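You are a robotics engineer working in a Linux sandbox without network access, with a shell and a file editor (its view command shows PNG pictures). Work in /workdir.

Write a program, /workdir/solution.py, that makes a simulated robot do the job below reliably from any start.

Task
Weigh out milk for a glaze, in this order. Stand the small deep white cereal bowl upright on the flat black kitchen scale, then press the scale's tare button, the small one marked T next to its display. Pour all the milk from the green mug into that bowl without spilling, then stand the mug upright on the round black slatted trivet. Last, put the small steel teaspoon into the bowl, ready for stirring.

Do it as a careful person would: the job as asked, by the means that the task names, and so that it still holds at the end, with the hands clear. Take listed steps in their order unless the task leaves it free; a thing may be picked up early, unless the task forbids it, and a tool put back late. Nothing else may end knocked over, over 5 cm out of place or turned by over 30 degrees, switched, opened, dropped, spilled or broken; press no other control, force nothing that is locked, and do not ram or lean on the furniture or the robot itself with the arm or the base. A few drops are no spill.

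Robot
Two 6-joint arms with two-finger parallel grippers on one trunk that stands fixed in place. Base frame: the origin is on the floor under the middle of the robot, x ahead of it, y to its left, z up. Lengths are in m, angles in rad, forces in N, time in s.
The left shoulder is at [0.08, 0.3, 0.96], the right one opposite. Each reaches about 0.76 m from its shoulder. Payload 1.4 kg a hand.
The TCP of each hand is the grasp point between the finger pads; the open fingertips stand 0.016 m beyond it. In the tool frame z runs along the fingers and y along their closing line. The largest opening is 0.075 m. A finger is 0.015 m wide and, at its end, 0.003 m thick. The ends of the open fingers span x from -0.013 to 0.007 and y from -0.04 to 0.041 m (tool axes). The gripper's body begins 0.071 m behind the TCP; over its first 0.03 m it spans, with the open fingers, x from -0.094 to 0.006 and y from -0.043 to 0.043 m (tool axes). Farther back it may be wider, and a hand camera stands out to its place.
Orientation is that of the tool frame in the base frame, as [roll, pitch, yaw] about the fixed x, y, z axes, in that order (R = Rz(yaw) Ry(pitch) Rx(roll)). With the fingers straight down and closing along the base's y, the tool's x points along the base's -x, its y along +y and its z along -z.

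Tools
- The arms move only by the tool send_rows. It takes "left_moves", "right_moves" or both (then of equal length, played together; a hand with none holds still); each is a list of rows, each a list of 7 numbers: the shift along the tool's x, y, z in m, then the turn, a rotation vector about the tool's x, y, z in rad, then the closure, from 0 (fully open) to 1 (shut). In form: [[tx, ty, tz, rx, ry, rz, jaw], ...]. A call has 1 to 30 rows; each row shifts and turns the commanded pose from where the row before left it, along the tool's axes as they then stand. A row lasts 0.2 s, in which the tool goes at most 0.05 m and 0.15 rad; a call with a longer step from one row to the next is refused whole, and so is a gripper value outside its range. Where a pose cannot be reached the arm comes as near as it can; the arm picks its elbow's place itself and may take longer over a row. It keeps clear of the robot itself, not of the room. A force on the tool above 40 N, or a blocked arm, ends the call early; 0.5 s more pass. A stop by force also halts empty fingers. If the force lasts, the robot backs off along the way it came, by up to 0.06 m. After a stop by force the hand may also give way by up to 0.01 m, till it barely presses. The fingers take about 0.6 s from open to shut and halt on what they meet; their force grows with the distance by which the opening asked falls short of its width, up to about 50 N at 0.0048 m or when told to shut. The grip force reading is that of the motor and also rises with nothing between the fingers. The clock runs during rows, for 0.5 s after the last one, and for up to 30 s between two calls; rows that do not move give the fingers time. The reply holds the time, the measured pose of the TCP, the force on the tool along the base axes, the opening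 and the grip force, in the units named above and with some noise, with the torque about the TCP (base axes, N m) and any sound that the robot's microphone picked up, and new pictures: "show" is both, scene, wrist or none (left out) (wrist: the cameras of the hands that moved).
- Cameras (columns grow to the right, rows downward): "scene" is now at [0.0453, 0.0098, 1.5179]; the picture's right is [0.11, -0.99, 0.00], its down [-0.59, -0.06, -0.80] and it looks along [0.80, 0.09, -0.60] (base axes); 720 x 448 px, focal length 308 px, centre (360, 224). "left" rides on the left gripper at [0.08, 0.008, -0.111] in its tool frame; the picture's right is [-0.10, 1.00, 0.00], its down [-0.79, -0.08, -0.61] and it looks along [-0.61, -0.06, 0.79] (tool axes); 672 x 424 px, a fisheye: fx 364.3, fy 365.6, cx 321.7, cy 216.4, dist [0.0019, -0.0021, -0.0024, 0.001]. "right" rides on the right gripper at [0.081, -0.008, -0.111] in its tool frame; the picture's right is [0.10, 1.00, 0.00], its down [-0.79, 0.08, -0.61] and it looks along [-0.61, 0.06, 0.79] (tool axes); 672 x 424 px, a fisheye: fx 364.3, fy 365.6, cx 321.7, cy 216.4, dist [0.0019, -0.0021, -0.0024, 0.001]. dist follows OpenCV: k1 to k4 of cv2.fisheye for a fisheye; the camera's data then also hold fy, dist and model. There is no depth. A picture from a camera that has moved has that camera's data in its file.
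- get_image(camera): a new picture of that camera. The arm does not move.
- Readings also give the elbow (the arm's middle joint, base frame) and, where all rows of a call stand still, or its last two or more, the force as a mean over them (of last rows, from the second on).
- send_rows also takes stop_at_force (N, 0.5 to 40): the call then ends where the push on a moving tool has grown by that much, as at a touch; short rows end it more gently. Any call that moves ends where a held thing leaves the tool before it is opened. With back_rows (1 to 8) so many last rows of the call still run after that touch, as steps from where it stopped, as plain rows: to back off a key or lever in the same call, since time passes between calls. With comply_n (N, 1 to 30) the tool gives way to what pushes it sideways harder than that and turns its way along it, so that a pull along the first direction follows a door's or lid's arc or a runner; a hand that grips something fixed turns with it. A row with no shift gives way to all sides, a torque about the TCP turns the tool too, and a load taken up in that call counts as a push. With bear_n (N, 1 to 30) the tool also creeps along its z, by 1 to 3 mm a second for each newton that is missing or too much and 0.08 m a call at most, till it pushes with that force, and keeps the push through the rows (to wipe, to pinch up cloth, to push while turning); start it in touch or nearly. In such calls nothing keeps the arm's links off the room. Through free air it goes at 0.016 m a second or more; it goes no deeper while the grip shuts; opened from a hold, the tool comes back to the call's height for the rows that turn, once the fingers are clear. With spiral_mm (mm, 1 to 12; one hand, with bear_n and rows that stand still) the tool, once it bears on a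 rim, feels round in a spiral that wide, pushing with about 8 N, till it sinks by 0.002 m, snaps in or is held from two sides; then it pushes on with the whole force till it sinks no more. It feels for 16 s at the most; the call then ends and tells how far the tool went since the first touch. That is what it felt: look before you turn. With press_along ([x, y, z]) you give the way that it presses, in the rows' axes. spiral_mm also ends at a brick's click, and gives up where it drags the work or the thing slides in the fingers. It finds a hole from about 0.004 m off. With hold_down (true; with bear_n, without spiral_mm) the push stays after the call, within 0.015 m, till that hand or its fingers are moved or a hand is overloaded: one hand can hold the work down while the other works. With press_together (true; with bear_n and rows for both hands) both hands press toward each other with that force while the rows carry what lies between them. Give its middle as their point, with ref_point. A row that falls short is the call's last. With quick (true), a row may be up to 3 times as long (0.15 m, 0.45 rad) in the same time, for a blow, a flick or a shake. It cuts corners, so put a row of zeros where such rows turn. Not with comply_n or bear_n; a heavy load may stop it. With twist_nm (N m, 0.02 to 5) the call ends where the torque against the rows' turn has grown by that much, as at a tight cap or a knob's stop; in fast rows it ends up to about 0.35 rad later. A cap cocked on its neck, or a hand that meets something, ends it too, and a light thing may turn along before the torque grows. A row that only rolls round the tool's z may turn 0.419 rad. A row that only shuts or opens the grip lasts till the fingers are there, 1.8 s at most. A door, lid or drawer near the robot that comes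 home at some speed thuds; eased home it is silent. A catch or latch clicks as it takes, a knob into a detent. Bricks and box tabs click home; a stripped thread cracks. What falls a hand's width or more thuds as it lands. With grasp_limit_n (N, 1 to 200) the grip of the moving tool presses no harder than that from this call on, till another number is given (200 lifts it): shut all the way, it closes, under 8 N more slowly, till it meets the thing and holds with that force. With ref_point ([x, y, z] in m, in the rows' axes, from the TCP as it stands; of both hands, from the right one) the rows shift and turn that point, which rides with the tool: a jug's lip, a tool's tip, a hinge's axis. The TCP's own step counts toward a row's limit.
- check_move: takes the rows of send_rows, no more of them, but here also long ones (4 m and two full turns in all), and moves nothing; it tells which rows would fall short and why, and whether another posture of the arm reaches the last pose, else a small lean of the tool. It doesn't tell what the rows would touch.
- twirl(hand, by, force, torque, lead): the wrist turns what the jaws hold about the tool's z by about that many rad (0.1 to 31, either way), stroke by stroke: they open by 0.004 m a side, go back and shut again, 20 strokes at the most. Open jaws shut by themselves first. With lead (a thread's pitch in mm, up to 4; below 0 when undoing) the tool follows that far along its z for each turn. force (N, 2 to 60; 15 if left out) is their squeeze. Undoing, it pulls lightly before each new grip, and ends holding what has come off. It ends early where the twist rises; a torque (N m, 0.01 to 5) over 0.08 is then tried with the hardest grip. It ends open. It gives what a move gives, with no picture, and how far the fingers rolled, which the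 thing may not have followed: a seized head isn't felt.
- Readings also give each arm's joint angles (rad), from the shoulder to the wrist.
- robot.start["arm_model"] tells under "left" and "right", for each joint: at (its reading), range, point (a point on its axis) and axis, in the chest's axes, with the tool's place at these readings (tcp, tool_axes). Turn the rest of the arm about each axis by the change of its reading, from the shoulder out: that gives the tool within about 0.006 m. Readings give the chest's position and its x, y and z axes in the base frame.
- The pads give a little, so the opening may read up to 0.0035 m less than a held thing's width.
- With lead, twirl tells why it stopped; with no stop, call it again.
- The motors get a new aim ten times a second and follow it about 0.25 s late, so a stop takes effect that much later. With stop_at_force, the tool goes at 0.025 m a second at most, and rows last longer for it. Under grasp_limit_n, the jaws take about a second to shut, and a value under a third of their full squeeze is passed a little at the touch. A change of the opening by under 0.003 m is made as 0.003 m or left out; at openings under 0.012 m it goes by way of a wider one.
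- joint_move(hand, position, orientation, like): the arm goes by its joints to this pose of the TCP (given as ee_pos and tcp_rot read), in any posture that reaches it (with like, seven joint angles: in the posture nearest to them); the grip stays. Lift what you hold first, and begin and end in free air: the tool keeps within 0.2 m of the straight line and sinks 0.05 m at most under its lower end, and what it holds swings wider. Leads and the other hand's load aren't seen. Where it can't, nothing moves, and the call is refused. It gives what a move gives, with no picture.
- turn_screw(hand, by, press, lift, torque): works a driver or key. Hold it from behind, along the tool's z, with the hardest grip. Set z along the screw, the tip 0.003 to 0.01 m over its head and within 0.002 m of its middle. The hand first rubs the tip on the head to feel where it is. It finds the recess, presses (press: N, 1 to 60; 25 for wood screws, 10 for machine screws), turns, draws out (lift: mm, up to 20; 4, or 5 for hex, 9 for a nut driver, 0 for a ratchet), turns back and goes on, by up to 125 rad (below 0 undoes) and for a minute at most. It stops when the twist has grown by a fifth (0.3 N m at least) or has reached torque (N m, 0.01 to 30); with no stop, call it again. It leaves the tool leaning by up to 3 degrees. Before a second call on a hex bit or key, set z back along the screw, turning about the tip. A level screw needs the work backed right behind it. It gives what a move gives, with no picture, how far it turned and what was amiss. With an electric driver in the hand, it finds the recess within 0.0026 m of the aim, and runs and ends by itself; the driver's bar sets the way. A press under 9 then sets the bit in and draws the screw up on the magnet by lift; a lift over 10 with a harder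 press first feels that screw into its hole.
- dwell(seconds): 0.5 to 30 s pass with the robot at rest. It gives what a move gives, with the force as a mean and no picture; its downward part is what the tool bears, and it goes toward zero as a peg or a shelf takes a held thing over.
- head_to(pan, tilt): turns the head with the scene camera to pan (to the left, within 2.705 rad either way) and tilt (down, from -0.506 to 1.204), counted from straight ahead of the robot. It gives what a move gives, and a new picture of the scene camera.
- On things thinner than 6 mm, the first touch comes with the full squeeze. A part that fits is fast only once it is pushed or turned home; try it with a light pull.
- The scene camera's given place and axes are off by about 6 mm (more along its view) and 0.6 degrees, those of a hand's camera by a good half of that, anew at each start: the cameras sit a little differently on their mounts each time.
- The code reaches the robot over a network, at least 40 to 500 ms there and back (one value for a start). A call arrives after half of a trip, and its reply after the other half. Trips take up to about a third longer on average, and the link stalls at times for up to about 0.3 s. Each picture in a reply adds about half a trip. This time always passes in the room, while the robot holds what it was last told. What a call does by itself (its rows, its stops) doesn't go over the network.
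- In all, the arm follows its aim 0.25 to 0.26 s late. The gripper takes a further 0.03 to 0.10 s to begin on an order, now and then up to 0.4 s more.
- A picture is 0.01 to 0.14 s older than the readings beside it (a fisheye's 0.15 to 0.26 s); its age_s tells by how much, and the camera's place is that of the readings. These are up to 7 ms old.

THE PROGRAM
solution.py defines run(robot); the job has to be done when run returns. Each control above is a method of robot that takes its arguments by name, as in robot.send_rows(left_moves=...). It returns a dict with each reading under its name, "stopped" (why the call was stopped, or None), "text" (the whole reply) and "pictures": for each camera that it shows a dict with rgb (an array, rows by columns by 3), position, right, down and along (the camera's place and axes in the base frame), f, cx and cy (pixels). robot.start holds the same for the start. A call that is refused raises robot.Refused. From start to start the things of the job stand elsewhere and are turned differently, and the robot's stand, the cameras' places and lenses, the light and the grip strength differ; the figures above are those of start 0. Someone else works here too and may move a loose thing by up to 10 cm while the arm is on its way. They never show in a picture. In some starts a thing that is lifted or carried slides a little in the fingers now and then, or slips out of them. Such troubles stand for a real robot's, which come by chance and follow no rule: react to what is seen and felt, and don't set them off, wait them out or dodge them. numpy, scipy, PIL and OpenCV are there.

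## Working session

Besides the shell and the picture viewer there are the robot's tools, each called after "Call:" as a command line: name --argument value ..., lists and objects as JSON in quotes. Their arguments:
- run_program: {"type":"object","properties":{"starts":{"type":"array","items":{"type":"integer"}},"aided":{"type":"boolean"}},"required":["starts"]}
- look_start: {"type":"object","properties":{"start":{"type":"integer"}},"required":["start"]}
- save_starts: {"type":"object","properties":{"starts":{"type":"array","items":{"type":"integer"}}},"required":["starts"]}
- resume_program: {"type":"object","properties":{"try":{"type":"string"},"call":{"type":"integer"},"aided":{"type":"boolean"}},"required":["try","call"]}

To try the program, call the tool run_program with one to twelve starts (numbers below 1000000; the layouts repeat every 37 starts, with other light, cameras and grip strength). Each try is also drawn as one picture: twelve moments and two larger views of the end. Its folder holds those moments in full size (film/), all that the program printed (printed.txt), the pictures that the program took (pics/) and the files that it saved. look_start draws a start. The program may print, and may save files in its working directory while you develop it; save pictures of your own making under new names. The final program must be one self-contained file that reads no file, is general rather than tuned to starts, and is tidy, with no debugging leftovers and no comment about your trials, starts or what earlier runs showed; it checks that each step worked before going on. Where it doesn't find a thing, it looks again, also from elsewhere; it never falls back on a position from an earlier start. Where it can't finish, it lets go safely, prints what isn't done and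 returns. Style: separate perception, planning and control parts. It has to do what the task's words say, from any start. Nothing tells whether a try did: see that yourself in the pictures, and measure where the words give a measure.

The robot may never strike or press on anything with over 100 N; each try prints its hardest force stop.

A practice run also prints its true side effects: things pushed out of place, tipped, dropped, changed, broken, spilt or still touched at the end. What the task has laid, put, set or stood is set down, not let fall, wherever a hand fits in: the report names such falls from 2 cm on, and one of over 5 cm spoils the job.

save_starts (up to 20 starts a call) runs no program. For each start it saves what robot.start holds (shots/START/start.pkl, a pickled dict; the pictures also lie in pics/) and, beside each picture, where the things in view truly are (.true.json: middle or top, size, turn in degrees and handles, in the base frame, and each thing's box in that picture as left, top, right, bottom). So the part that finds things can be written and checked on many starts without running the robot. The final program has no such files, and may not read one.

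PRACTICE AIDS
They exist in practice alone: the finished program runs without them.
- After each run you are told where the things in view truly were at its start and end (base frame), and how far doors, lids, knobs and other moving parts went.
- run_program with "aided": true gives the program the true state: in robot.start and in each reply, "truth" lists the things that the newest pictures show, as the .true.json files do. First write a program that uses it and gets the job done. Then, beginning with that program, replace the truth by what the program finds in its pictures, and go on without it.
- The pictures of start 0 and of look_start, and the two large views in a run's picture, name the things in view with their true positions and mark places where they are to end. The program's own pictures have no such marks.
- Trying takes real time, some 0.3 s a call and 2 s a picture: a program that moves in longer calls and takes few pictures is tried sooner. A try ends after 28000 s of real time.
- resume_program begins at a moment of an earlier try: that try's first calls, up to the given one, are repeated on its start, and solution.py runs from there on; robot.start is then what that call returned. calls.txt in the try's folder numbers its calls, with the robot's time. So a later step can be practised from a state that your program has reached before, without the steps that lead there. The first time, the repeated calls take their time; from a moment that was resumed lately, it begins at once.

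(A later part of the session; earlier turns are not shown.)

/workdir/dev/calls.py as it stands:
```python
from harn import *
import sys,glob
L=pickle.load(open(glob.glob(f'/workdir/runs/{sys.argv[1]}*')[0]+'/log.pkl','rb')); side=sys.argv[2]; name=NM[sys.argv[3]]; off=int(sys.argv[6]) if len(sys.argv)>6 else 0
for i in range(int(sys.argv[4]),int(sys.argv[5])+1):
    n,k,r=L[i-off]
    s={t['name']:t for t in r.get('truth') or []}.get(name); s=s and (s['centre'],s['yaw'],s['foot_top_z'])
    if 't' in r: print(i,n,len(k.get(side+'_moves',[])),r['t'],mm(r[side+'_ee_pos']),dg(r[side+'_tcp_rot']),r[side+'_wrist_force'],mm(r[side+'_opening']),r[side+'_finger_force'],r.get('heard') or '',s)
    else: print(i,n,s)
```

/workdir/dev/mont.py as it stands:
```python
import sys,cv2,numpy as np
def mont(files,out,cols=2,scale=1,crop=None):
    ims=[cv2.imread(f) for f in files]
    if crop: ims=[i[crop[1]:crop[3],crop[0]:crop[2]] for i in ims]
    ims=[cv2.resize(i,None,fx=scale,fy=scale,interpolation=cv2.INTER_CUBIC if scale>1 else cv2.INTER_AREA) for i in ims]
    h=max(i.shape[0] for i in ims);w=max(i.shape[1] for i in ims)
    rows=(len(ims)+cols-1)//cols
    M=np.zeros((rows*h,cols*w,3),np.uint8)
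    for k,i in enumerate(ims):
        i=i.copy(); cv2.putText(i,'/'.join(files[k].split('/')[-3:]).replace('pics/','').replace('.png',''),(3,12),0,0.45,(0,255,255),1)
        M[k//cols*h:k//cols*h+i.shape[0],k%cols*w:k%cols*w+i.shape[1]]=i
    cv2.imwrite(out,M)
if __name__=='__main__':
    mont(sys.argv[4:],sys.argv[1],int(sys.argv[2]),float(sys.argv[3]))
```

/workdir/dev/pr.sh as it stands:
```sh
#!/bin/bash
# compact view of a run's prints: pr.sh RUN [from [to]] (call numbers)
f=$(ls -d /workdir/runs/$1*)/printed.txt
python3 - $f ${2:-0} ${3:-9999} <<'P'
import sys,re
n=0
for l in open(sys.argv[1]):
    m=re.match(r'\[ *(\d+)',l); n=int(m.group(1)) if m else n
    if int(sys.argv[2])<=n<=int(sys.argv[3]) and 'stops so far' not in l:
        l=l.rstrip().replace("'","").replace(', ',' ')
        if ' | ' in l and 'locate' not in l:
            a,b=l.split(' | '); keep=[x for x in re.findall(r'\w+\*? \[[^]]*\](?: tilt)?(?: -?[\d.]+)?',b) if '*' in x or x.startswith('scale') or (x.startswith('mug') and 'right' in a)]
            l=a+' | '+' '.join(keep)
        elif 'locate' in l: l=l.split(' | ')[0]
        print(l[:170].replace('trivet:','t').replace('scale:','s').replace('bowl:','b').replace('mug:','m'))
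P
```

```bash
cd /workdir; bash dev/pr.sh 018_start14 40 140; cd dev; OMP_NUM_THREADS=1 python calls.py 018_start14 right mug 56 68
```

```text
[ 41    80] left {s 1.0 b 1.0 m 0.82} hand [-1.1 0.9 -0.5] 0.2 | scale [0.8 -2.5] 0.1
[ 43    83] left {s 1.0 b 1.0 m 0.69} hand [-0.6 -1.3 -0.3] 0.1 | scale [1.0 -3.1] 0.1
      #44> heard: click
[ 45    89] view left scale 68 0 0 [0.0 -0.086 0.018]
[ 47    93]  left {s 1.0 t 0.85 b 1.0 m 0.83} hand [0.3 -1.9 -0.2] 0.3 | scale [1.4 -2.9] 0.0
[ 47    93] display_width 0.48000000000000004 (0.0s)
[ 50   100] ===== pour_milk
[ 50   100] survey bowl mug
[ 51   102]  scene {s 0.78 t 0.88 b 0.91 m 0.79} | scale [1.3 -3.1] -0.0
[ 51   102] pouring_pitches [30.0 27.0 24.0 35.0 21.0] (0.4s)
[ 51   102] take_mug [0.524 0.471 0.419 0.611 0.367]
[ 51   102]  find_handle right
[ 51   102]   view right mug 45 30 -75
[ 53   108]    right {s 0.91 t 1.0 b 1.0 m 0.88} hand [-0.6 -9.0 -7.0] 2.3 | scale [1.2 -3.1] -0.1 mug [0.7 -3.2] 158.3
[ 53   108]   view right mug 45 -30 75
[ 56   116]    right {t 0.9 m 0.76} hand [-1.8 4.4 0.1] 0.7 | scale [0.7 -4.8] -0.2 mug [-0.2 -5.0] 158.3
[ 56   116]   handle_yaw 12.1 max 11.9 at 12.0 (0.0s)
[ 56   116]   handle_yaw 12.1 max 11.9 at 12.0 (0.0s)
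[ 56   116]  turn_mug right [0.524 0.471 0.419 0.611 0.367]
[ 56   116]   plan_mug_turn pitch 22.0 turn -10.0 move [-116.3 45.7 0.0] (0.9s)
[ 56   116]   reach_for right mug [-28.9 0.0 85.2] 0.075
[ 60   126]    right {m 1.0} hand [-2.7 1.5 0.4] 0.1 | scale [0.7 -4.9] -0.2 mug [-0.5 -5.2] 0.1
[ 62   128]    right {m 1.0} hand [0.2 -0.0 -0.3] 0.1 | scale [0.8 -4.8] -0.2 mug [-0.3 -5.0] 0.1
[ 63   131]    lag right [1.2 -0.2 8.1] [-0.0 -0.5 -0.5 0.4 0.0 -0.2] lead [-0.2 0.8 -0.6 0.5 -0.2 -0.3]
[ 65   133]    -> pitch 22.0 off [-7.5 0.1 -0.3] 1.4
Setback: the pinch on the mug is too shallow.
[ 66   135] recover
[ 67   136]  withdraw right
[ 68   138]   lag right [-2.3 0.9 -10.4] [0.2 0.4 0.9 -0.2 0.4 0.4] lead [0.2 -0.4 1.1 0.1 0.4 0.5]
[ 71   145]  survey
[ 72   146]   scene {s 0.8 t 0.86 b 0.92 m 0.76} | scale [0.7 -4.8] -0.2
[ 72   146] ===== pour_milk
[ 72   146] survey bowl mug
[ 73   148]  scene {s 0.81 t 0.86 b 0.92 m 0.75} | scale [0.7 -4.9] -0.2
[ 73   148] pouring_pitches [30.0 27.0 24.0 35.0 21.0] (0.4s)
[ 73   148] take_mug [0.524 0.471 0.419 0.611 0.367]
[ 73   148]  find_handle right
[ 73   148]   view right mug 45 30 -75
[ 75   154]    right {s 0.96 t 1.0 b 1.0 m 0.82} hand [-0.1 -0.3 0.2] 0.2 | scale [0.7 -5.0] -0.2 mug [-1.4 -4.8] -0.9
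[ 75   154]   view right mug 45 -30 75
[ 78   164]    right {t 0.84 m 0.76} hand [0.0 -0.4 -0.8] 0.2 | scale [0.7 -5.1] -0.2 mug [-1.4 -5.0] -0.9
[ 78   164]   handle_yaw 12.8 max 9.5 at 14.0 (0.0s)
[ 78   164]   handle_yaw 12.8 max 9.5 at 14.0 (0.0s)
[ 78   164]  turn_mug right [0.524 0.471 0.419 0.611 0.367]
[ 78   164]   plan_mug_turn pitch 22.0 turn -10.0 move [-116.3 45.8 0.0] (0.8s)
[ 78   164]   reach_for right mug [-26.9 0.0 85.2] 0.075
[ 81   171]    right {m 1.0} hand [-2.2 1.3 -0.5] 0.1 | scale [0.6 -5.4] -0.2 mug [-1.7 -5.3] -0.2
[ 83   174]    right {m 1.0} hand [-0.6 -0.6 0.6] 0.1 | scale [0.4 -5.8] -0.3 mug [-1.9 -5.7] -0.2
[ 84   176]    lag right [1.2 0.9 8.8] [0.1 -0.6 -0.3 -0.1 0.3 -0.1] lead [-0.2 0.8 -0.6 0.5 -0.3 -0.3]
[ 86   179]    -> pitch 22.0 off [-7.8 0.3 -0.1] 1.6
Setback: the pinch on the mug is too shallow.
[ 87   180] recover
[ 88   182]  withdraw right
[ 89   184]   lag right [-0.3 0.4 -10.6] [0.1 0.8 0.6 -0.4 -0.1 -0.1] lead [0.1 -0.4 1.2 -0.2 0.2 0.1]
[ 92   191]  survey
[ 93   192]   scene {s 0.8 t 0.84 b 0.94 m 0.75} | scale [0.4 -5.8] -0.3
[ 93   192] ===== pour_milk
[ 93   192] survey bowl mug
[ 94   194]  scene {s 0.81 t 0.84 b 0.94 m 0.74} | scale [0.4 -5.9] -0.3
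[ 94   194] pouring_pitches [30.0 27.0 24.0 35.0 21.0] (0.4s)
[ 94   194] take_mug [0.524 0.471 0.419 0.611 0.367]
[ 94   194]  find_handle right
[ 94   194]   view right mug 45 30 -75
[ 96   200]    right {s 0.97 t 1.0 b 1.0 m 0.78} hand [0.1 -0.3 0.0] 0.2 | scale [0.4 -6.0] -0.3 mug [-1.9 -5.9] -0.2
[ 96   200]   view right mug 45 -30 75
[ 99   209]    right {t 0.79 m 0.71} hand [-0.0 -0.5 -0.9] 0.2 | scale [0.4 -6.1] -0.3 mug [-1.9 -6.0] -0.2
[ 99   209]   handle_yaw 12.9 max 9.7 at 14.0 (0.0s)
[ 99   209]   handle_yaw 12.9 max 9.7 at 14.0 (0.0s)
[ 99   209]  turn_mug right [0.524 0.471 0.419 0.611 0.367]
[ 99   209]   plan_mug_turn pitch 22.0 turn -10.0 move [-116.3 45.9 0.0] (0.8s)
[ 99   209]   reach_for right mug [-24.9 0.0 85.2] 0.075
[102   217]    right {m 1.0} hand [-1.7 1.4 0.1] 0.1 | scale [0.3 -6.3] -0.3 mug [-2.1 -6.2] -0.1
[105   221]    right {m 1.0} hand [-0.1 -1.1 0.2] 0.1 | scale [0.3 -6.5] -0.3 mug [-3.0 -6.4] -0.1
[106   223]    lag right [1.1 1.9 9.9] [0.1 -0.5 -0.6 0.3 0.0 -0.1] lead [0.1 1.0 -0.6 0.6 0.2 0.0]
[108   226]    -> pitch 22.0 off [-9.2 0.8 0.7] 2.1
Setback: the pinch on the mug is too shallow.
[109   227] recover
[110   229]  withdraw right
[111   231]   lag right [-1.6 -0.8 -11.1] [-0.0 0.6 0.8 -0.1 0.2 0.2] lead [0.0 -0.4 1.5 -0.1 0.2 0.4]
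[114   238]  survey
[115   240]   scene {s 0.83 t 0.84 b 0.92 m 0.74} | scale [0.3 -6.5] -0.3
[115   240] ===== pour_milk
[115   240] survey bowl mug
[116   241]  scene {s 0.83 t 0.86 b 0.92 m 0.72} | scale [0.3 -6.5] -0.3
[116   241] pouring_pitches [30.0 27.0 24.0 35.0 21.0] (0.4s)
[116   241] take_mug [0.524 0.471 0.419 0.611 0.367]
[116   241]  find_handle right
[116   241]   view right mug 45 30 -75
[118   247]    right {s 0.95 t 1.0 b 1.0 m 0.78} hand [0.0 0.0 -0.3] 0.2 | scale [0.3 -6.7] -0.3 mug [-2.9 -6.5] -0.1
[118   247]   view right mug 45 -30 75
[121   256]    right {t 0.74 m 0.71} hand [-0.3 -0.6 -1.4] 0.1 | scale [0.3 -6.6] -0.3 mug [-2.9 -6.5] -0.1
[121   256]   handle_yaw 12.8 max 9.7 at 14.0 (0.0s)
[121   256]   handle_yaw 12.8 max 9.7 at 14.0 (0.0s)
[121   256]  turn_mug right [0.524 0.471 0.419 0.611 0.367]
[121   256]   plan_mug_turn pitch 22.0 turn -10.0 move [-116.2 46.0 0.0] (0.9s)
[121   256]   reach_for right mug [-22.9 0.0 85.2] 0.075
[124   264]    right {m 1.0} hand [-1.7 1.0 -0.1] 0.1 | scale [0.2 -6.8] -0.3 mug [-3.1 -6.7] -0.2
[126   267]    right {m 1.0} hand [-0.5 -0.7 -0.1] 0.1 | scale [0.2 -6.9] -0.3 mug [-4.0 -6.8] -0.2
[127   270]    lag right [1.9 0.3 9.6] [0.1 -0.5 -0.3 -0.4 0.1 -0.2] lead [-0.1 0.8 -0.6 0.5 -0.1 -0.2]
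[129   272]    -> pitch 22.0 off [-8.5 0.0 -0.4] 1.5
Setback: the pinch on the mug is too shallow.
[130   274] give_up
[130   274] recover
[131   276]  withdraw right
[132   278]   lag right [-1.8 -0.8 -13.1] [-0.0 0.6 0.8 -0.0 0.1 0.2] lead [0.1 -0.4 1.1 0.1 0.2 0.2]
[135   285]  survey
[136   286]   scene {s 0.81 t 0.86 b 0.95 m 0.74} | scale [0.2 -6.9] -0.3
Not done: pour the milk into the bowl; stand the mug on the trivet; put the teaspoon into the bowl.
[136   286] cpu 13
56 get_image ([0.732, -0.111, 0.927], 12.0, [0.88, 0.975])
57 send_rows 2 119.8 [ 619.5  -84.7 1022.4] [135.8  10.4  87.7] [1.1, 0.1, -0.1] 75.0 0.1  ([0.732, -0.111, 0.927], 12.0, [0.88, 0.975])
58 send_rows 16 124.1 [ 649.6 -126.  1041.7] [-179.3   68.9 -166.5] [9.7, 3.9, 2.3] 75.0 0.1  ([0.732, -0.111, 0.927], 12.0, [0.88, 0.975])
59 send_rows 3 125.6 [ 650.3 -126.4 1003.1] [-178.4   69.1 -165.4] [0.6, 0.8, 2.0] 75.0 0.1  ([0.732, -0.111, 0.927], 12.0, [0.88, 0.975])
60 get_image ([0.732, -0.111, 0.927], 12.0, [0.88, 0.975])
61 send_rows 6 128.5 [ 683.4 -121.4  984.3] [-178.2   69.3 -165.3] [-10.9, -3.3, -1.8] 75.0 0.0  ([0.732, -0.111, 0.927], 12.0, [0.88, 0.975])
62 get_image ([0.732, -0.111, 0.927], 12.0, [0.88, 0.975])
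63 send_rows 5 131.1 [ 691.7 -119.8  985.5] [-178.1   70.1 -165.4] [-8.0, -2.9, -0.1] 75.0 0.1  ([0.735, -0.11, 0.928], 12.0, [0.876, 0.98])
64 send_rows 1 132.2 [ 693.  -119.6  985.2] [-178.9   70.9 -166.1] [-3.7, -1.3, 2.4] 75.0 0.1  ([0.736, -0.11, 0.929], 12.0, [0.876, 0.981])
65 send_rows 1 133.4 [ 692.8 -118.9  984.7] [-179.    70.9 -166.3] [-1.3, 0.0, 4.0] 75.0 0.2  ([0.736, -0.11, 0.929], 12.0, [0.876, 0.981])
66 send_rows 2 134.8 [ 693.3 -117.9  986.2] [-179.2   71.3 -166.4] [-8.4, -2.2, 2.2] 67.5 24.0  ([0.741, -0.109, 0.929], 13.0, [0.873, 0.986])
67 send_rows 2 136.1 [ 692.9 -118.5  985.2] [-179.3   71.  -166.5] [-3.9, 0.2, 3.6] 75.0 0.6  ([0.737, -0.11, 0.928], 13.0, [0.876, 0.98])
68 send_rows 7 138.5 [ 650.4 -127.2  993.9] [-179.3   68.4 -166.8] [10.6, 1.9, 0.6] 75.0 0.1  ([0.733, -0.111, 0.927], 13.0, [0.88, 0.975])
```

```bash
cd /workdir; for r in 018_start0 018_start19; do echo == $r; bash dev/pr.sh $r | grep -n -A9 "plan_mug_turn"; done; ls dev/src_old; grep -n -A22 "def turn_mug" dev/sol_old.py; grep -n -A8 "def body_pinch" dev/sol_old.py
```

```text
== 018_start0
55:[ 63   128]   plan_mug_turn pitch 22.0 turn -110.0 move [-46.2 -19.0 0.0] (0.6s)
56-[ 63   128]   reach_for right mug [-5.0 -28.4 85.2] 0.075
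57-[ 68   139]    right {m 0.92} hand [0.1 -0.1 -1.0] 0.1 | scale [-10.4 10.4] 1.4 mug [-5.7 8.6] 2.1
58-[ 69   142]    lag right [1.8 -1.4 8.2] [-0.1 0.2 -1.7 0.9 -0.1 0.2] lead [0.1 0.7 -1.3 -0.3 0.2 0.7]
59-[ 72   144]    right {m 0.89} hand [0.7 -1.2 -0.5] 0.2 | scale [-10.5 10.1] 1.4 mug [-5.7 8.3] 2.1
60-[ 75   149]    -> pitch 22.0 off [-2.4 -1.5 0.3] 0.7
61-      #76> stopped in row 1 (right hand): the held thing left the tool; the commanded pose is now the measured one
62-Setback: the right hand was stopped: stopped in row 1 (right hand): the held thing left the tool; the commanded pose is now the measured one.
63-[ 76   151] recover
64-[ 77   152]  withdraw right
--
82:[ 88   181]   plan_mug_turn pitch 22.0 turn -100.0 move [-68.9 -29.6 0.0] (0.8s)
83-[ 88   181]   reach_for right mug [-9.2 -25.3 85.2] 0.075
84-[ 92   191]    right {m 0.85} hand [-1.0 0.5 -0.2] 0.1 | scale [-10.4 10.0] 1.3 mug [-5.3 8.8] -0.1
85-[ 95   195]    right {m 0.89} hand [0.2 -1.7 0.3] 0.1 | scale [-10.7 9.2] 1.3 mug [-5.8 7.7] 0.9
86-[ 98   200]    -> pitch 22.0 off [-0.8 -1.3 1.1] 0.9
87-      #99> stopped in row 2 (right hand): the held thing left the tool; the commanded pose is now the measured one
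88-Setback: the right hand was stopped: stopped in row 2 (right hand): the held thing left the tool; the commanded pose is now the measured one.
89-[ 99   202] recover
90-[100   203]  withdraw right
91-[104   212]  survey
--
107:[111   231]   plan_mug_turn pitch 22.0 turn -90.0 move [-91.4 -40.6 0.0] (1.0s)
108-[111   231]   reach_for right mug [-8.5 -23.4 85.2] 0.075
109-[115   242]    right {m 0.94} hand [-1.0 0.5 -0.7] 0.0 | scale [-10.6 9.3] 1.3 mug [-5.7 8.4] 2.0
110-[118   246]    right {m 0.93} hand [0.1 -0.9 0.1] 0.0 | scale [-10.7 9.0] 1.3 mug [-6.8 7.4] 1.0
111-[119   248]    lag right [0.6 -1.5 9.6] [-0.2 -0.6 -0.4 -0.1 -0.3 0.6] lead [0.1 1.1 -1.0 -0.1 0.4 0.3]
112-[121   251]    -> pitch 22.0 off [-6.6 -1.8 -1.3] 1.1
113-[122   252]   grip 66.0 -> 74.2
114-[123   254]   lag right [2.9 0.7 7.4] [-0.0 -0.3 -0.1 -1.4 -0.3 -0.0] lead [0.4 1.8 0.8 1.8 1.2 -0.7]
115-[124   261]   lag right [4.9 1.6 6.6] [-0.1 -0.0 -0.6 -1.4 0.2 -0.3] lead [0.2 0.8 -0.6 0.5 0.3 0.3]
116-[125   264]   lag right [4.6 1.7 6.4] [-0.2 0.1 -1.1 -0.4 0.2 0.4] lead [0.2 0.8 -0.6 0.5 0.3 0.3]
== 018_start19
55:[ 57    99]   plan_mug_turn pitch 16.0 turn 0.0 move [-164.5 32.5 0.0] (0.9s)
56-[ 57    99]   reach_for right mug [-4.9 27.9 83.1] 0.075
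57-[ 61   106]    right {m 0.98} hand [-2.0 1.9 1.2] 0.1 | scale [-0.4 -7.4] -0.7 mug [-3.7 -6.8] -4.2
58-[ 64   109]    right {m 0.98} hand [-0.6 1.0 -0.6] 0.1 | scale [-0.1 -6.7] -0.6 mug [-3.2 -6.0] -4.2
59-[ 65   111]    -> pitch 16.0 off [-0.0 0.3 -1.1] 0.4
60-[ 66   112]   grip 66.0 -> 74.4
61-[ 71   125]  find_handle right
62-[ 71   125]   view right mug 45 30 -75
63-[ 75   132]    right {s 0.93 b 1.0 m 0.89} hand [1.0 0.4 2.9] 0.5 | scale [-0.0 -6.5] -0.6 mug [-3.9 -7.7] -3.2
64-[ 75   132]   view right mug 45 -30 75
--
72:[ 80   145]   plan_mug_turn pitch 22.0 turn 70.0 move [-23.3 -9.2 0.0] (0.5s)
73-[ 80   145]   reach_for right mug [-5.0 28.4 85.2] 0.075
74-[ 83   149]    right {m 0.92} hand [-1.5 -4.8 -1.0] 0.3 | scale [-0.5 -8.7] -0.7 mug [-3.7 -7.7] 0.6
75-[ 87   153]    right {m 0.93} hand [-0.4 1.4 -0.5] 0.1 | scale [-0.3 -8.2] -0.7 mug [-3.6 -7.2] 0.6
76-[ 90   156]    -> pitch 22.0 off [-3.9 -0.6 -0.0] 0.7
77-Setback: the pinch on the mug is too shallow.
78-[ 91   158] recover
79-[ 92   159]  withdraw right
80-[ 97   168]  survey
81-[ 98   169]   scene {s 0.82 t 0.92 b 0.95 m 0.17} | scale [-0.3 -8.1] -0.7
--
96:[104   185]   plan_mug_turn pitch 22.0 turn 80.0 move [-55.7 5.0 0.0] (0.6s)
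97-[104   185]   reach_for right mug [-4.7 26.5 85.2] 0.075
98-[107   190]    right {m 0.92} hand [-0.8 0.6 -0.4] 0.0 | scale [-0.5 -8.9] -0.7 mug [-1.9 -8.1] -4.5
99-[109   192]    right {m 1.0} hand [0.0 -0.7 0.2] 0.1 | scale [-0.5 -9.1] -0.7 mug [-2.2 -8.3] -5.5
100-[110   194]    lag right [0.2 1.4 8.8] [0.2 -0.7 -0.1 -0.2 0.1 -0.2] lead [-0.2 0.8 -0.6 -0.5 -0.3 -0.3]
101-[112   196]    -> pitch 22.0 off [-7.0 1.3 -1.2] 1.4
102-[113   197]   grip 66.0 -> 74.4
103-[114   199]   lag right [3.1 1.4 8.9] [-0.1 -0.4 0.1 -1.6 -0.2 0.0] lead [-0.4 1.8 0.8 0.7 -0.6 0.4]
104-[118   211]  find_handle right
105-[118   211]   view right mug 45 30 -75
a_base.py
b_see.py
d_plan.py
e_ctl.py
```

```bash
cd /workdir; python dev/mont.py /tmp/m.png 2 1.0 runs/018_start14/ov_060.jpg runs/018_start14/ov_062.jpg runs/018_start14/ov_083.jpg runs/018_start14/ov_126.jpg
```

```text
(no output)
```

View /tmp/m.png

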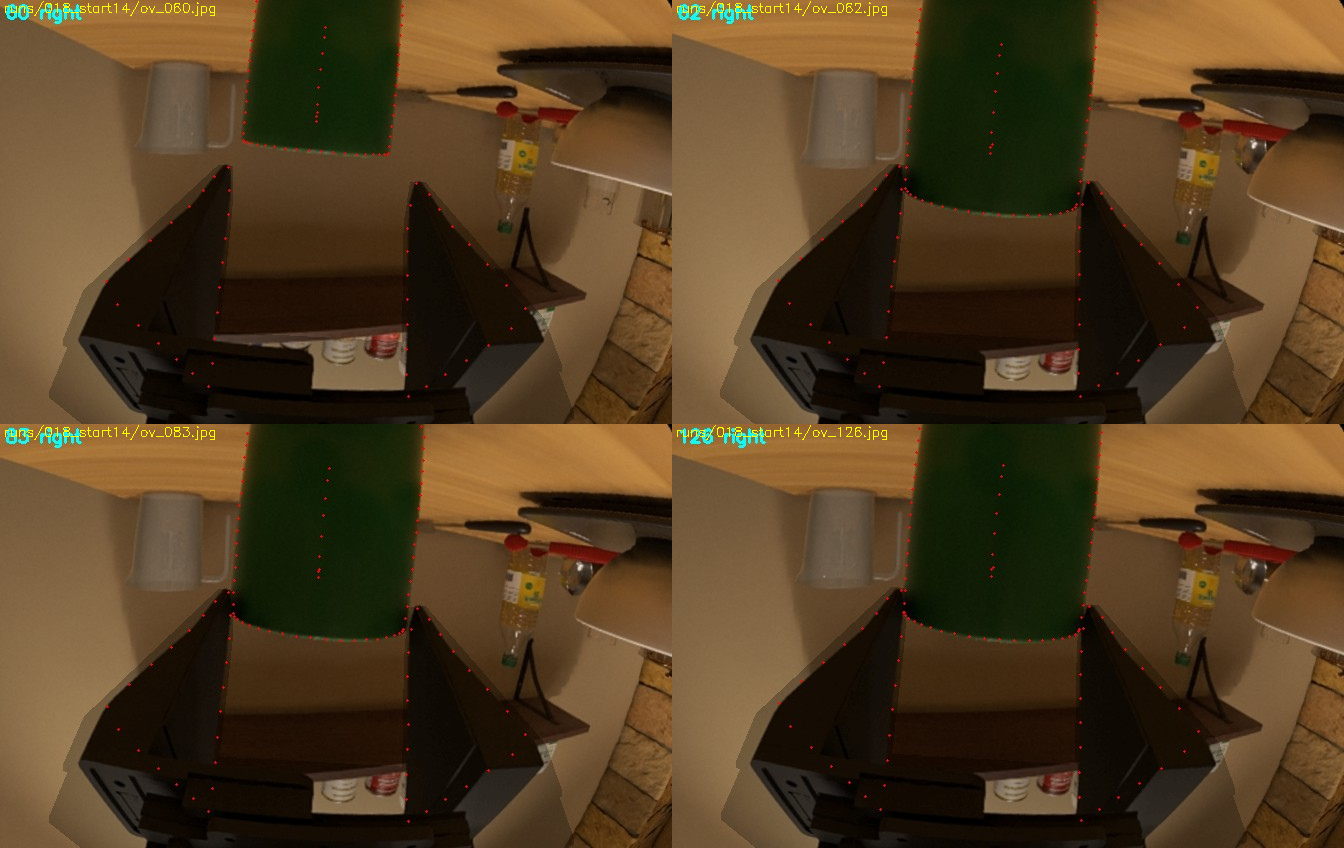

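```bash
cd /workdir/dev; cat harn.py lay.py t_plan.py
```

```text
import pickle,cv2,numpy as np,inspect
from sol import *
NM={'scale':'kitchen scale','bowl':'cereal bowl','mug':'mug','trivet':'trivet','spoon':'teaspoon'}
def tpose(t):
    a=rad(t['yaw']); c=np.array([*t['centre'][:2],t['foot_top_z'][0]])
    return upright(c-(0.019*heading(a) if t['name']=='mug' else 0),a)
def pack(r):
    r=dict(r); r['pictures']={c:{**p,'rgb':cv2.imencode('.png',p['rgb'])[1]} for c,p in r.get('pictures',{}).items()}; return r
def unpack(r):
    r=dict(r); r['pictures']={c:{**p,'rgb':cv2.imdecode(p['rgb'],1)} for c,p in r.get('pictures',{}).items()}; return r
class Rec:
    def __init__(s,robot): s._r=robot; s.start=robot.start; s.Refused=robot.Refused; s.log=[('start',{},pack(robot.start))]; s.truth={t['name']:t for t in robot.start.get('truth',[])}
    def __getattr__(s,n):
        def f(**k):
            r=getattr(s._r,n)(**k); s.log.append((n,k,pack(r))); s.truth.update({t['name']:t for t in r.get('truth') or []})
            for l in r['text'].split('\n'):
                if not l.startswith(('t:','left_','right_','chest','head','left joints','right joints')) and n!='get_image': print(f'    #{len(s.log)-1}>',l[:200])
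            return r
        return f
    def save(s): pickle.dump(s.log,open('log.pkl','wb'))
def load(run): return [(n,k,unpack(r)) for n,k,r in pickle.load(open(f'/workdir/runs/{run}/log.pkl','rb'))]
def overlay(B,pic,names):
    im=cv2.resize(pic.reply['pictures'][pic.source]['rgb'][...,::-1],None,fx=1,fy=1).copy(); im[pic.free<.5]//=2
    for n in names:
        if n=='fingers' or B.knows(n):
            for o,P in B.curves(pic,n):
                for u in o.seen(pic.camera,P)[0]: cv2.circle(im,tuple(np.round(np.clip(u,-1e4,1e4)).astype(int).tolist()),1,(0,0,255),-1)
    return im
def mm(v): return (np.asarray(v)*1000).round(1)
def dg(v): return np.degrees(v).round(1)
from harn import *
import json
class Fake:
    Refused=ValueError
    def __init__(s,st): s.start=st
def truth(k):
    d=json.load(open(f'/workdir/shots/{k}/pics/000_scene.true.json'))['things']; return {t['name']:t for t in d}
def start(k): return pickle.load(open(f'/workdir/shots/{k}/start.pkl','rb'))
def world(k):
    T=truth(k); B=Belief(Link(Fake(start(k))))
    for n in NM:
        if NM[n] in T: B.put(n,tpose(T[NM[n]]))
    return B,T
from lay import *
import sys,time
for k in map(int,sys.argv[1:]) if sys.argv[1:] else range(37):
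    B,T=world(k); L,R=Planner('left',B),Planner('right',B); t0=time.time(); o=[k]
    try:
        spot=bowl_spot(B); g=plan_bowl_grasp(L,spot); o+=['bowl pitch',int(np.degrees(np.arcsin(-g.R[2,2])))]
        B.put('bowl',upright(spot)); p=B.thing('scale')@plan_press(L)
        ps=pouring_pitches(R); po=Pour(R,handle_grasp(ps[0]).inverse()); o+=['r',round(R.kinematics.distance(spot),3),len(ps),mm(po.margin)]
        for i in range(6):
            m=B.thing('mug'); g=plan_handle_grasp(R,m,ps,sorted(range(-32,33,8),key=abs))
            if g: o+=['HANDLE',int(round(np.degrees(wrap(azimuth(g.R[:,2])-np.pi)))),int(round(np.degrees(np.arcsin(-g.R[2,2]))))]; break
            pin,goal=plan_mug_turn(R,ps,0.009); o+=['T(%d,%d,%d)'%(round(np.degrees(np.arcsin(-pin.R[2,2]))),round(np.degrees(wrap(goal.yaw-m.yaw))),1000*norm(goal.p-m.p))]; B.put('mug',goal)
        B.put('mug',B.thing('trivet').shifted(.018*UP))
        g=plan_spoon_grasp(L)
        B.forget('spoon'); B.anchor['spoon']=g.inverse(); B.carrier['spoon']='left'
        r=B.thing('bowl')@plan_spoon_rest(L); s=r@g.inverse(); 
    except Setback as e: o+=['FAIL',str(e)]
    print(*o,'%.0fs'%(time.time()-t0),flush=True)
```

```bash
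cd /workdir; bash dev/pr.sh 018_start19 118 260
```

```text
[118   211]  find_handle right
[118   211]   view right mug 45 30 -75
[120   214]    right {s 0.97 b 1.0 m 0.83} hand [0.7 -0.9 0.7] 0.2 | scale [-0.5 -9.0] -0.8 mug [-4.7 -8.5] 3.5
[120   214]   view right mug 45 -30 75
[123   222]    right {t 0.78 m 0.88} hand [-0.2 0.0 -0.2] 0.2 | scale [-0.5 -9.1] -0.8 mug [-4.4 -8.0] 3.5
[123   222]   handle_yaw 160.1 max 20.3 at 160.0 (0.0s)
[123   222]   handle_yaw 160.1 max 20.3 at 160.0 (0.0s)
[123   222]  reach_for right mug [64.0 0.0 65.9] 0.045
[126   227]   right {m 0.97} hand [0.6 -1.5 -1.0] 0.1 | scale [-0.4 -9.0] -0.7 mug [-4.5 -7.7] -1.9
[127   229]   lag right [-3.3 -1.3 -7.9] [0.1 0.5 0.4 0.8 0.0 0.1] lead [-0.2 0.8 0.5 -0.5 -0.3 -0.3]
[130   231]   right {m 0.71} hand [0.3 1.1 -0.7] 0.1 | scale [-0.4 -8.9] -0.8 mug [-4.6 -7.7] -1.9
[133   234]   -> pitch 30.0 off [0.7 -0.5 1.5] 0.2
[138   239]  locate mug True [603.3 -58.0 880.0] 163.8 0.98
[138   239]  lift right mug 3.5
[139   240]   grip 0.0 -> 13.7
[143   247]   -> opening 13.7 weight 3.0
[144   247] right {m 1.0} hand [-0.0 0.0 -0.0] 0.0 | scale [-0.5 -9.0] -0.8 mug* [-3.7 -8.2 0.9] tilt 10.3
[145   247] scene {s 0.9 t 0.88 b 0.88} | scale [-0.5 -9.0] -0.8 mug* [-3.7 -8.2 0.9] tilt 10.3
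[146   251] lag right [2.0 3.6 14.8] [0.2 -0.9 0.4 -2.0 0.2 -0.1] lead [-0.2 0.8 -0.7 0.5 -0.4 -0.3]
[147   252] lag right [2.9 3.9 14.1] [0.2 -0.8 0.5 -2.4 0.1 -0.3] lead [-0.2 0.8 -0.7 0.5 -0.4 -0.3]
[148   252] right {m 0.36} hand [0.0 0.0 0.0] 0.0 | scale [-0.5 -9.0] -0.8 mug* [6.0 -4.5 31.1] tilt 2.7
[149   252] scene {s 0.9 t 1.0 b 0.96} | scale [-0.5 -9.0] -0.8 mug* [6.0 -4.4 31.1] tilt 2.7
[150   256] lag right [-3.3 3.8 -20.0] [0.1 0.7 0.6 2.0 -1.1 0.9] lead [0.1 -0.8 0.6 -0.5 0.3 -0.3]
[151   258] lag right [-1.2 -0.3 -24.1] [0.0 0.9 1.0 2.1 -0.1 0.9] lead [0.1 0.8 0.6 -0.5 0.3 -0.3]
[152   258] right {m 0.36} hand [0.0 0.0 0.0] 0.0 | scale [-0.5 -9.0] -0.8 mug* [-6.6 14.4 26.4] tilt 39.7
[153   258] scene {m 0.74 s 0.95 t 0.92 b 0.97} | scale [-0.4 -8.9] -0.7 mug* [-15.0 -4.7 11.3] tilt 35.9
[154   264] lag right [-0.2 0.5 -9.4] [0.1 0.1 0.7 0.7 0.4 0.7] lead [-0.2 0.8 0.6 -0.5 -0.3 -0.3]
[158   273] lag right [-3.3 2.8 8.3] [0.5 -0.4 -0.3 -0.9 0.8 1.0] lead [-0.2 0.7 -0.4 -0.4 -0.3 -0.3]
[159   275] lag right [-3.5 4.0 7.8] [0.6 -0.2 -0.5 -0.8 0.5 1.1] lead [-0.2 -0.2 0.2 0.5 -0.3 -0.3]
[172   296] right {m 0.58 s 0.74 b 0.87} hand [2.2 0.1 0.0] 0.2 | scale [-0.6 -9.5] -0.8 mug* [-7.6 6.1 -3.9] tilt 118.7
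[173   296] scene {m 0.11 s 0.78 t 0.91 b 0.94} | scale [-0.6 -9.5] -0.8 mug* [-7.6 6.1 -3.9] tilt 118.7
      #174> the right forearm leant on something up to 7 N
[174   299] lag right [-0.3 -1.4 15.3] [-0.0 -0.9 -0.8 -0.0 0.4 0.9] lead [0.1 0.8 -0.7 -0.5 0.3 0.3]
      #175> the right forearm leant on something up to 6 N
[179   310] lag right [13.2 2.2 27.0] [-0.2 -1.2 -0.9 -4.1 1.9 0.0] lead [0.1 -0.7 -0.7 0.5 0.3 0.3]
[179   310] view left scale 68 0 0 [0.0 -0.086 0.018]
[181   313]  left {m 0.4 s 0.99 t 0.61 b 1.0} hand [0.0 -0.0 -0.4] 0.3 | scale [-0.5 -9.6] -0.8 mug* [8.5 -13.2 13.8] tilt 27.3
[181   313] display_width 0.78 (0.0s)
[183   317] ===== stand_mug
[183   317] set_down right mug f trivet
[184   317]  right {m 0.74 s 0.84} hand [0.1 -2.1 -1.4] 0.3 | scale [-0.5 -9.5] -0.8 mug* [-3.2 -9.8 2.4] tilt 44.2
[185   317]  scene {s 0.88 t 0.9 b 0.81} | scale [-0.5 -9.5] -0.8 mug* [-3.2 -9.8 2.4] tilt 44.2
Setback: there is no way to set the mug down.
[185   317] recover
[186   319]  lag right [6.6 -0.5 17.7] [-0.0 -1.2 0.1 -2.7 1.9 0.2] lead [0.1 -0.8 -0.7 0.5 0.3 0.2]
[186   319]  survey
[187   320]   scene {s 0.9 t 0.87 b 0.81} | scale [-0.5 -9.5] -0.8 mug* [-2.9 -10.0 3.0] tilt 45.3
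[187   320] ===== stand_mug
[187   320] set_down right mug f trivet
[188   320]  right {m 0.95 s 0.9} hand [0.4 -0.1 -0.4] 0.1 | scale [-0.5 -9.5] -0.8 mug* [-5.6 -9.6 -0.3] tilt 46.0
[189   320]  scene {s 0.89 t 0.87 b 0.81} | scale [-0.5 -9.5] -0.8 mug* [-4.6 -8.6 -0.3] tilt 46.0
Setback: there is no way to set the mug down.
[189   320] recover
[190   322]  lag right [2.4 -2.9 13.9] [-0.0 -1.1 -0.0 -0.8 1.6 0.2] lead [0.1 -0.8 -0.7 0.5 0.3 0.0]
[190   322]  survey
[191   324]   scene {s 0.85 t 0.89 b 0.84} | scale [-0.5 -9.5] -0.8 mug* [-5.8 -9.5 -0.5] tilt 46.9
[191   324] ===== stand_mug
[191   324] set_down right mug f trivet
[192   324]  right {m 0.95 s 0.9 t 0.88} hand [1.2 0.3 -0.6] 0.2 | scale [-0.6 -9.7] -0.8 mug* [-4.9 -9.1 -1.4] tilt 46.3
[193   324]  scene {s 0.89 t 0.89 b 0.81} | scale [-0.6 -9.7] -0.8 mug* [-4.9 -9.1 -1.4] tilt 46.3
Setback: there is no way to set the mug down.
[193   324] recover
[194   326]  lag right [1.4 -2.8 10.7] [0.1 -1.2 0.8 -1.3 1.6 -0.1] lead [0.1 -0.6 -0.7 0.5 0.3 -0.2]
[194   326]  survey
[195   327]   scene {s 0.87 t 0.85 b 0.86} | scale [-0.6 -9.7] -0.8 mug* [-4.0 -9.3 -0.5] tilt 46.4
[195   327] ===== stand_mug
[195   327] set_down right mug f trivet
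[196   327]  right {m 0.95 s 0.89 t 0.91} hand [0.2 0.2 -0.3] 0.0 | scale [-0.6 -9.7] -0.8 mug* [-3.6 -9.0 -0.7] tilt 46.3
[197   327]  scene {s 0.87 t 0.86 b 0.84} | scale [-0.6 -9.7] -0.8 mug* [-3.6 -9.0 -0.7] tilt 46.3
Setback: there is no way to set the mug down.
[197   327] give_up
[197   327]  set_down right mug f
[198   327]   right {m 0.95 s 0.89 t 0.88} hand [0.1 0.1 -0.1] 0.0 | scale [-0.6 -9.7] -0.8 mug* [-3.6 -8.9 -0.8] tilt 46.3
[199   327]   scene {s 0.93 t 0.86 b 0.86} | scale [-0.6 -9.7] -0.8 mug* [-3.6 -8.8 -0.8] tilt 46.3
Setback: there is no way to set the mug down.
[199   327] recover
[200   330]  lag right [1.6 -2.3 14.9] [0.1 -1.0 -0.7 -0.1 1.3 -0.0] lead [0.1 -0.2 -0.7 0.5 0.3 -0.3]
[200   330]  survey
[201   331]   scene {s 0.88 t 0.84 b 0.86} | scale [-0.6 -9.7] -0.8 mug* [-4.4 -9.2 -1.7] tilt 46.3
[201   331] give_up
[201   331]  set_down right mug f
[202   331]   right {m 0.95 s 0.78 t 0.96 b 1.0} hand [-0.1 -0.1 0.2] 0.1 | scale [-0.6 -9.7] -0.8 mug* [-4.4 -8.9 -1.6] tilt 46.2
[203   331]   scene {s 0.93 t 0.84 b 0.86} | scale [-0.6 -9.7] -0.8 mug* [-4.4 -8.9 -1.6] tilt 46.2
Setback: there is no way to set the mug down.
[203   331] recover
[204   333]  survey
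[205   334]   scene {s 0.9 t 0.81 b 0.86} | scale [-0.6 -9.7] -0.8 mug* [-4.2 -8.8 -2.0] tilt 46.4
[205   334] give_up
[205   334]  set_down right mug f
[206   334]   right {m 0.95 s 0.78 t 0.93 b 1.0} hand [-0.1 0.0 0.0] 0.0 | scale [-0.6 -9.7] -0.8 mug* [-4.1 -9.0 -2.0] tilt 46.3
[207   334]   scene {s 0.92 t 0.81 b 0.86} | scale [-0.6 -9.7] -0.8 mug* [-4.1 -9.0 -2.0] tilt 46.3
Setback: there is no way to set the mug down.
[207   334] recover
[208   336]  survey
[209   337]   scene {s 0.92 t 0.86 b 0.91} | scale [-0.7 -9.7] -0.8 mug* [-3.6 -9.1 -1.9] tilt 46.7
[209   337] give_up
[209   337]  set_down right mug f
[210   337]   right {m 0.95 t 0.98 b 1.0} hand [0.0 -0.0 -0.1] 0.0 | scale [-0.6 -9.6] -0.8 mug* [-3.4 -9.1 -2.0] tilt 46.7
[211   337]   scene {s 0.93 t 0.86 b 0.91} | scale [-0.6 -9.6] -0.8 mug* [-3.4 -9.1 -2.0] tilt 46.7
Setback: there is no way to set the mug down.
[211   337] recover
[212   339]  survey
[213   340]   scene {s 0.93 t 0.85 b 0.95} | scale [-0.7 -9.6] -0.8 mug* [-3.8 -9.0 -1.4] tilt 46.8
Not done: stand the mug on the trivet; put the teaspoon into the bowl.
[213   340] cpu 14
```

```bash
cd /workdir; R=runs/018_start19; python dev/mont.py /tmp/m.png 3 0.75 $R/ov_130.jpg $R/ov_138.jpg $R/ov_144.jpg $R/ov_148.jpg $R/ov_149.jpg $R/ov_152.jpg $R/ov_153.jpg $R/ov_172.jpg $R/ov_184.jpg; cd dev;  OMP_NUM_THREADS=1 python calls.py 018_start19 right mug 133 184
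```

```text
133 send_rows 1 234.3 [552.  -28.  949.7] [167.7  58.3 149.5] [1.2, 0.3, -1.0] 45.0 0.0  ([0.589, -0.043, 0.927], 162.0, [0.88, 0.975])
134 send_rows 2 235.5 [551.6 -28.7 948.7] [167.6  58.2 149.4] [3.9, 4.4, 0.5] 33.0 0.0  ([0.589, -0.043, 0.927], 162.0, [0.88, 0.975])
135 send_rows 2 236.6 [551.  -29.5 948. ] [168.1  58.2 149.8] [-1.1, -0.4, -0.4] 27.0 0.1  ([0.589, -0.043, 0.927], 162.0, [0.88, 0.975])
136 send_rows 2 237.9 [551.1 -29.5 948.1] [168.1  58.2 149.8] [1.2, 2.3, -0.6] 21.1 0.2  ([0.589, -0.043, 0.927], 162.0, [0.88, 0.975])
137 send_rows 2 238.9 [551.1 -29.6 948.2] [168.1  58.2 149.7] [1.2, 2.2, 0.0] 15.0 0.3  ([0.589, -0.043, 0.927], 162.0, [0.88, 0.975])
138 get_image ([0.589, -0.043, 0.927], 162.0, [0.88, 0.975])
139 send_rows 2 240.2 [551.1 -29.5 948.2] [168.1  58.2 149.8] [0.4, 3.1, -0.4] 13.7 58.7  ([0.589, -0.043, 0.928], 162.0, [0.88, 0.975])
140 send_rows 8 242.5 [551.6 -29.4 951. ] [167.8  58.4 149.6] [-0.6, 0.1, -3.4] 13.7 59.1  ([0.589, -0.043, 0.928], 162.0, [0.88, 0.977])
141 send_rows 7 244.5 [552.7 -28.7 979.8] [168.   58.5 149.8] [-2.4, -3.1, -7.2] 13.7 58.7  ([0.582, -0.04, 0.95], 162.0, [0.89, 1.01])
142 send_rows 2 245.6 [552.2 -28.9 979.9] [168.3  58.4 150.1] [1.2, 2.3, -5.1] 13.7 58.8  ([0.582, -0.04, 0.951], 162.0, [0.89, 1.011])
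143 send_rows 2 246.7 [552.  -28.7 980. ] [168.3  58.4 150.1] [3.4, 2.4, -2.7] 13.7 58.8  ([0.582, -0.04, 0.951], 162.0, [0.89, 1.011])
144 get_image ([0.582, -0.04, 0.951], 162.0, [0.89, 1.011])
145 get_image ([0.582, -0.04, 0.951], 162.0, [0.89, 1.011])
146 send_rows 13 250.7 [ 710.9   -4.8 1006.7] [159.5  73.2 164.4] [-14.4, -7.1, -4.5] 14.0 58.4  ([0.738, -0.005, 0.947], -180.0, [0.873, 1.021])
147 send_rows 4 252.3 [ 711.8   -4.5 1006.1] [159.6  73.4 164.6] [-13.4, -6.4, -4.7] 14.0 59.0  ([0.739, -0.005, 0.947], -179.0, [0.873, 1.02])
148 get_image ([0.739, -0.005, 0.947], -179.0, [0.873, 1.02])
149 get_image ([0.739, -0.005, 0.947], -179.0, [0.873, 1.02])
150 send_rows 9 255.5 [692.3  18.  997.2] [-120.7   72.7 -118. ] [9.5, 5.9, -1.6] 13.9 58.5  ([0.727, 0.002, 0.944], 172.0, [0.867, 1.022])
151 send_rows 8 257.8 [686.   26.3 998.8] [-86.   59.2 -86.5] [4.1, 3.3, -1.1] 13.8 59.3  ([0.727, 0.002, 0.958], 168.0, [0.885, 1.03])
152 get_image ([0.727, 0.002, 0.958], 168.0, [0.885, 1.03])
153 get_image ([0.727, 0.002, 0.957], 168.0, [0.885, 1.03])
154 send_rows 24 263.8 [ 678.4   33.7 1026.3] [-56.3  41.1 -44.7] [-0.2, 0.5, -1.3] 13.8 59.3  ([0.736, 0.026, 1.001], -176.0, [0.933, 1.069])
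155 send_rows 8 266.0 [ 677.1   33.6 1032.7] [-56.1  32.7 -44.9] [-4.9, -2.6, -1.9] 13.8 58.9  ([0.736, 0.025, 1.014], -174.0, [0.943, 1.085])
156 send_rows 8 268.3 [ 675.2   34.4 1036.1] [-57.   24.4 -45.7] [-1.7, -0.7, -2.4] 13.8 58.9  ([0.735, 0.027, 1.024], -173.0, [0.952, 1.097])
157 send_rows 8 270.6 [ 673.    37.1 1037.1] [-58.3  15.9 -46.5] [-3.2, -1.5, -1.6] 13.8 59.1  ([0.733, 0.031, 1.032], -170.0, [0.96, 1.104])
158 send_rows 8 272.8 [ 666.7   43.6 1044.9] [-58.9   7.4 -47. ] [-5.8, -2.3, -0.8] 13.8 59.3  ([0.726, 0.04, 1.047], -167.0, [0.977, 1.117])
159 send_rows 8 275.1 [ 663.4   48.2 1049.5] [-60.   -1.2 -47.2] [1.4, 3.0, -4.1] 13.8 58.7  ([0.721, 0.047, 1.058], -163.0, [0.992, 1.124])
160 send_rows 8 277.4 [ 661.8   48.4 1048.8] [-61.8  -9.4 -48.1] [7.9, 5.0, -6.2] 13.8 58.8  ([0.718, 0.05, 1.062], -159.0, [0.998, 1.125])
161 send_rows 8 279.6 [ 661.5   51.4 1045. ] [-63.7 -17.8 -47.8] [1.8, 1.0, -3.5] 13.8 59.0  ([0.716, 0.057, 1.062], -154.0, [0.992, 1.133])
162 send_rows 8 281.9 [ 657.4   56.9 1046.1] [-64.9 -26.  -47.7] [5.1, 3.2, -6.6] 13.8 59.3  ([0.709, 0.067, 1.067], -149.0, [0.992, 1.143])
163 dwell 0 283.5 [ 657.4   56.8 1046.1] [-64.9 -26.  -47.7] [5.3, 3.4, -5.7] 13.8 59.0  ([0.709, 0.067, 1.067], -149.0, [0.992, 1.143])
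164 send_rows 2 284.7 [ 662.1   48.9 1052.6] [-63.  -18.1 -48.7] [-11.8, -6.0, 2.1] 13.8 58.9  ([0.718, 0.05, 1.072], -155.0, [1.001, 1.143])
165 dwell 0 286.3 [ 661.5   50.3 1051.7] [-63.  -18.1 -48.5] [-4.7, -3.1, 0.8] 13.8 59.2  ([0.718, 0.052, 1.071], -155.0, [1.0, 1.142])
166 send_rows 3 287.6 [ 656.6   57.  1043.5] [-65.  -26.  -47.3] [7.4, 3.7, -7.1] 13.8 58.9  ([0.708, 0.067, 1.065], -149.0, [0.989, 1.14])
167 dwell 0 289.2 [ 656.7   56.7 1043.5] [-65.  -26.  -47.3] [5.0, 2.3, -5.4] 13.8 59.5  ([0.709, 0.067, 1.065], -149.0, [0.989, 1.14])
168 send_rows 2 290.3 [ 661.9   49.7 1051.8] [-62.9 -18.4 -48.4] [-5.4, -3.4, -0.6] 13.8 59.1  ([0.718, 0.051, 1.071], -154.0, [1.0, 1.142])
169 dwell 0 291.9 [ 661.8   49.8 1051.9] [-62.9 -18.4 -48.4] [-4.5, -3.1, 0.0] 13.8 58.9  ([0.718, 0.051, 1.071], -154.0, [1.0, 1.142])
170 send_rows 3 293.2 [ 657.1   57.  1045.7] [-64.6 -26.1 -47.8] [-1.9, -1.2, -3.7] 13.8 59.1  ([0.71, 0.066, 1.068], -149.0, [0.992, 1.143])
171 dwell 0 295.9 [ 657.7   56.  1046.1] [-64.5 -26.1 -47.9] [3.1, 2.5, -5.1] 13.8 59.0  ([0.71, 0.065, 1.068], -149.0, [0.992, 1.143])
172 get_image ([0.71, 0.065, 1.068], -149.0, [0.992, 1.143])
173 get_image ([0.71, 0.065, 1.068], -149.0, [0.992, 1.143])
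174 send_rows 8 299.0 [ 658.9   35.3 1062.7] [-54.9   2.6 -49.9] [-6.6, -4.1, 1.5] 13.8 59.1  ([0.717, 0.026, 1.073], -169.0, [1.001, 1.144])
175 send_rows 7 301.1 [ 667.5   28.4 1032.2] [-53.5  27.5 -48.1] [-2.2, -1.4, -3.5] 13.8 58.4  ([0.727, 0.013, 1.02], -178.0, [0.946, 1.094])
176 send_rows 7 303.1 [ 671.7   27.4 1035.4] [-49.7  52.6 -44.5] [3.9, 2.2, -5.5] 13.8 58.6  ([0.727, 0.014, 1.002], 178.0, [0.938, 1.066])
177 send_rows 6 305.0 [ 682.2   14.4 1030.6] [-38.4  72.2 -33.2] [6.0, 4.4, -5.2] 13.8 59.9  ([0.729, 0.011, 0.984], 179.0, [0.919, 1.049])
178 send_rows 6 306.9 [ 698.1   -5.6 1013.9] [58.2 82.8 63.2] [5.5, 3.7, -4.3] 13.8 59.1  ([0.737, 0.001, 0.958], -176.0, [0.893, 1.022])
179 send_rows 12 310.1 [ 565.1  -25.3 1008.1] [156.6  61.4 138.2] [8.1, 6.4, 0.4] 13.8 58.9  ([0.58, -0.03, 0.949], 164.0, [0.871, 1.026])
180 send_rows 0 313.1 [ 564.7  -25.2 1007.8] [156.7  61.4 138.4] [3.8, 3.0, -2.3] 13.8 58.8  ([0.579, -0.03, 0.949], 164.0, [0.871, 1.026])
181 get_image ([0.579, -0.03, 0.949], 164.0, [0.871, 1.026])
182 send_rows 0 316.5 [ 564.4  -25.  1007.6] [156.9  61.4 138.5] [4.1, 1.7, -1.0] 13.8 59.4  ([0.579, -0.03, 0.949], 164.0, [0.871, 1.026])
183 joint_move 0 317.4 [ 564.4  -25.  1007.6] [156.9  61.4 138.5] [4.0, 2.1, -1.5] 13.8 58.9  ([0.579, -0.03, 0.949], 164.0, [0.871, 1.026])
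184 get_image ([0.579, -0.03, 0.949], 164.0, [0.871, 1.026])
```

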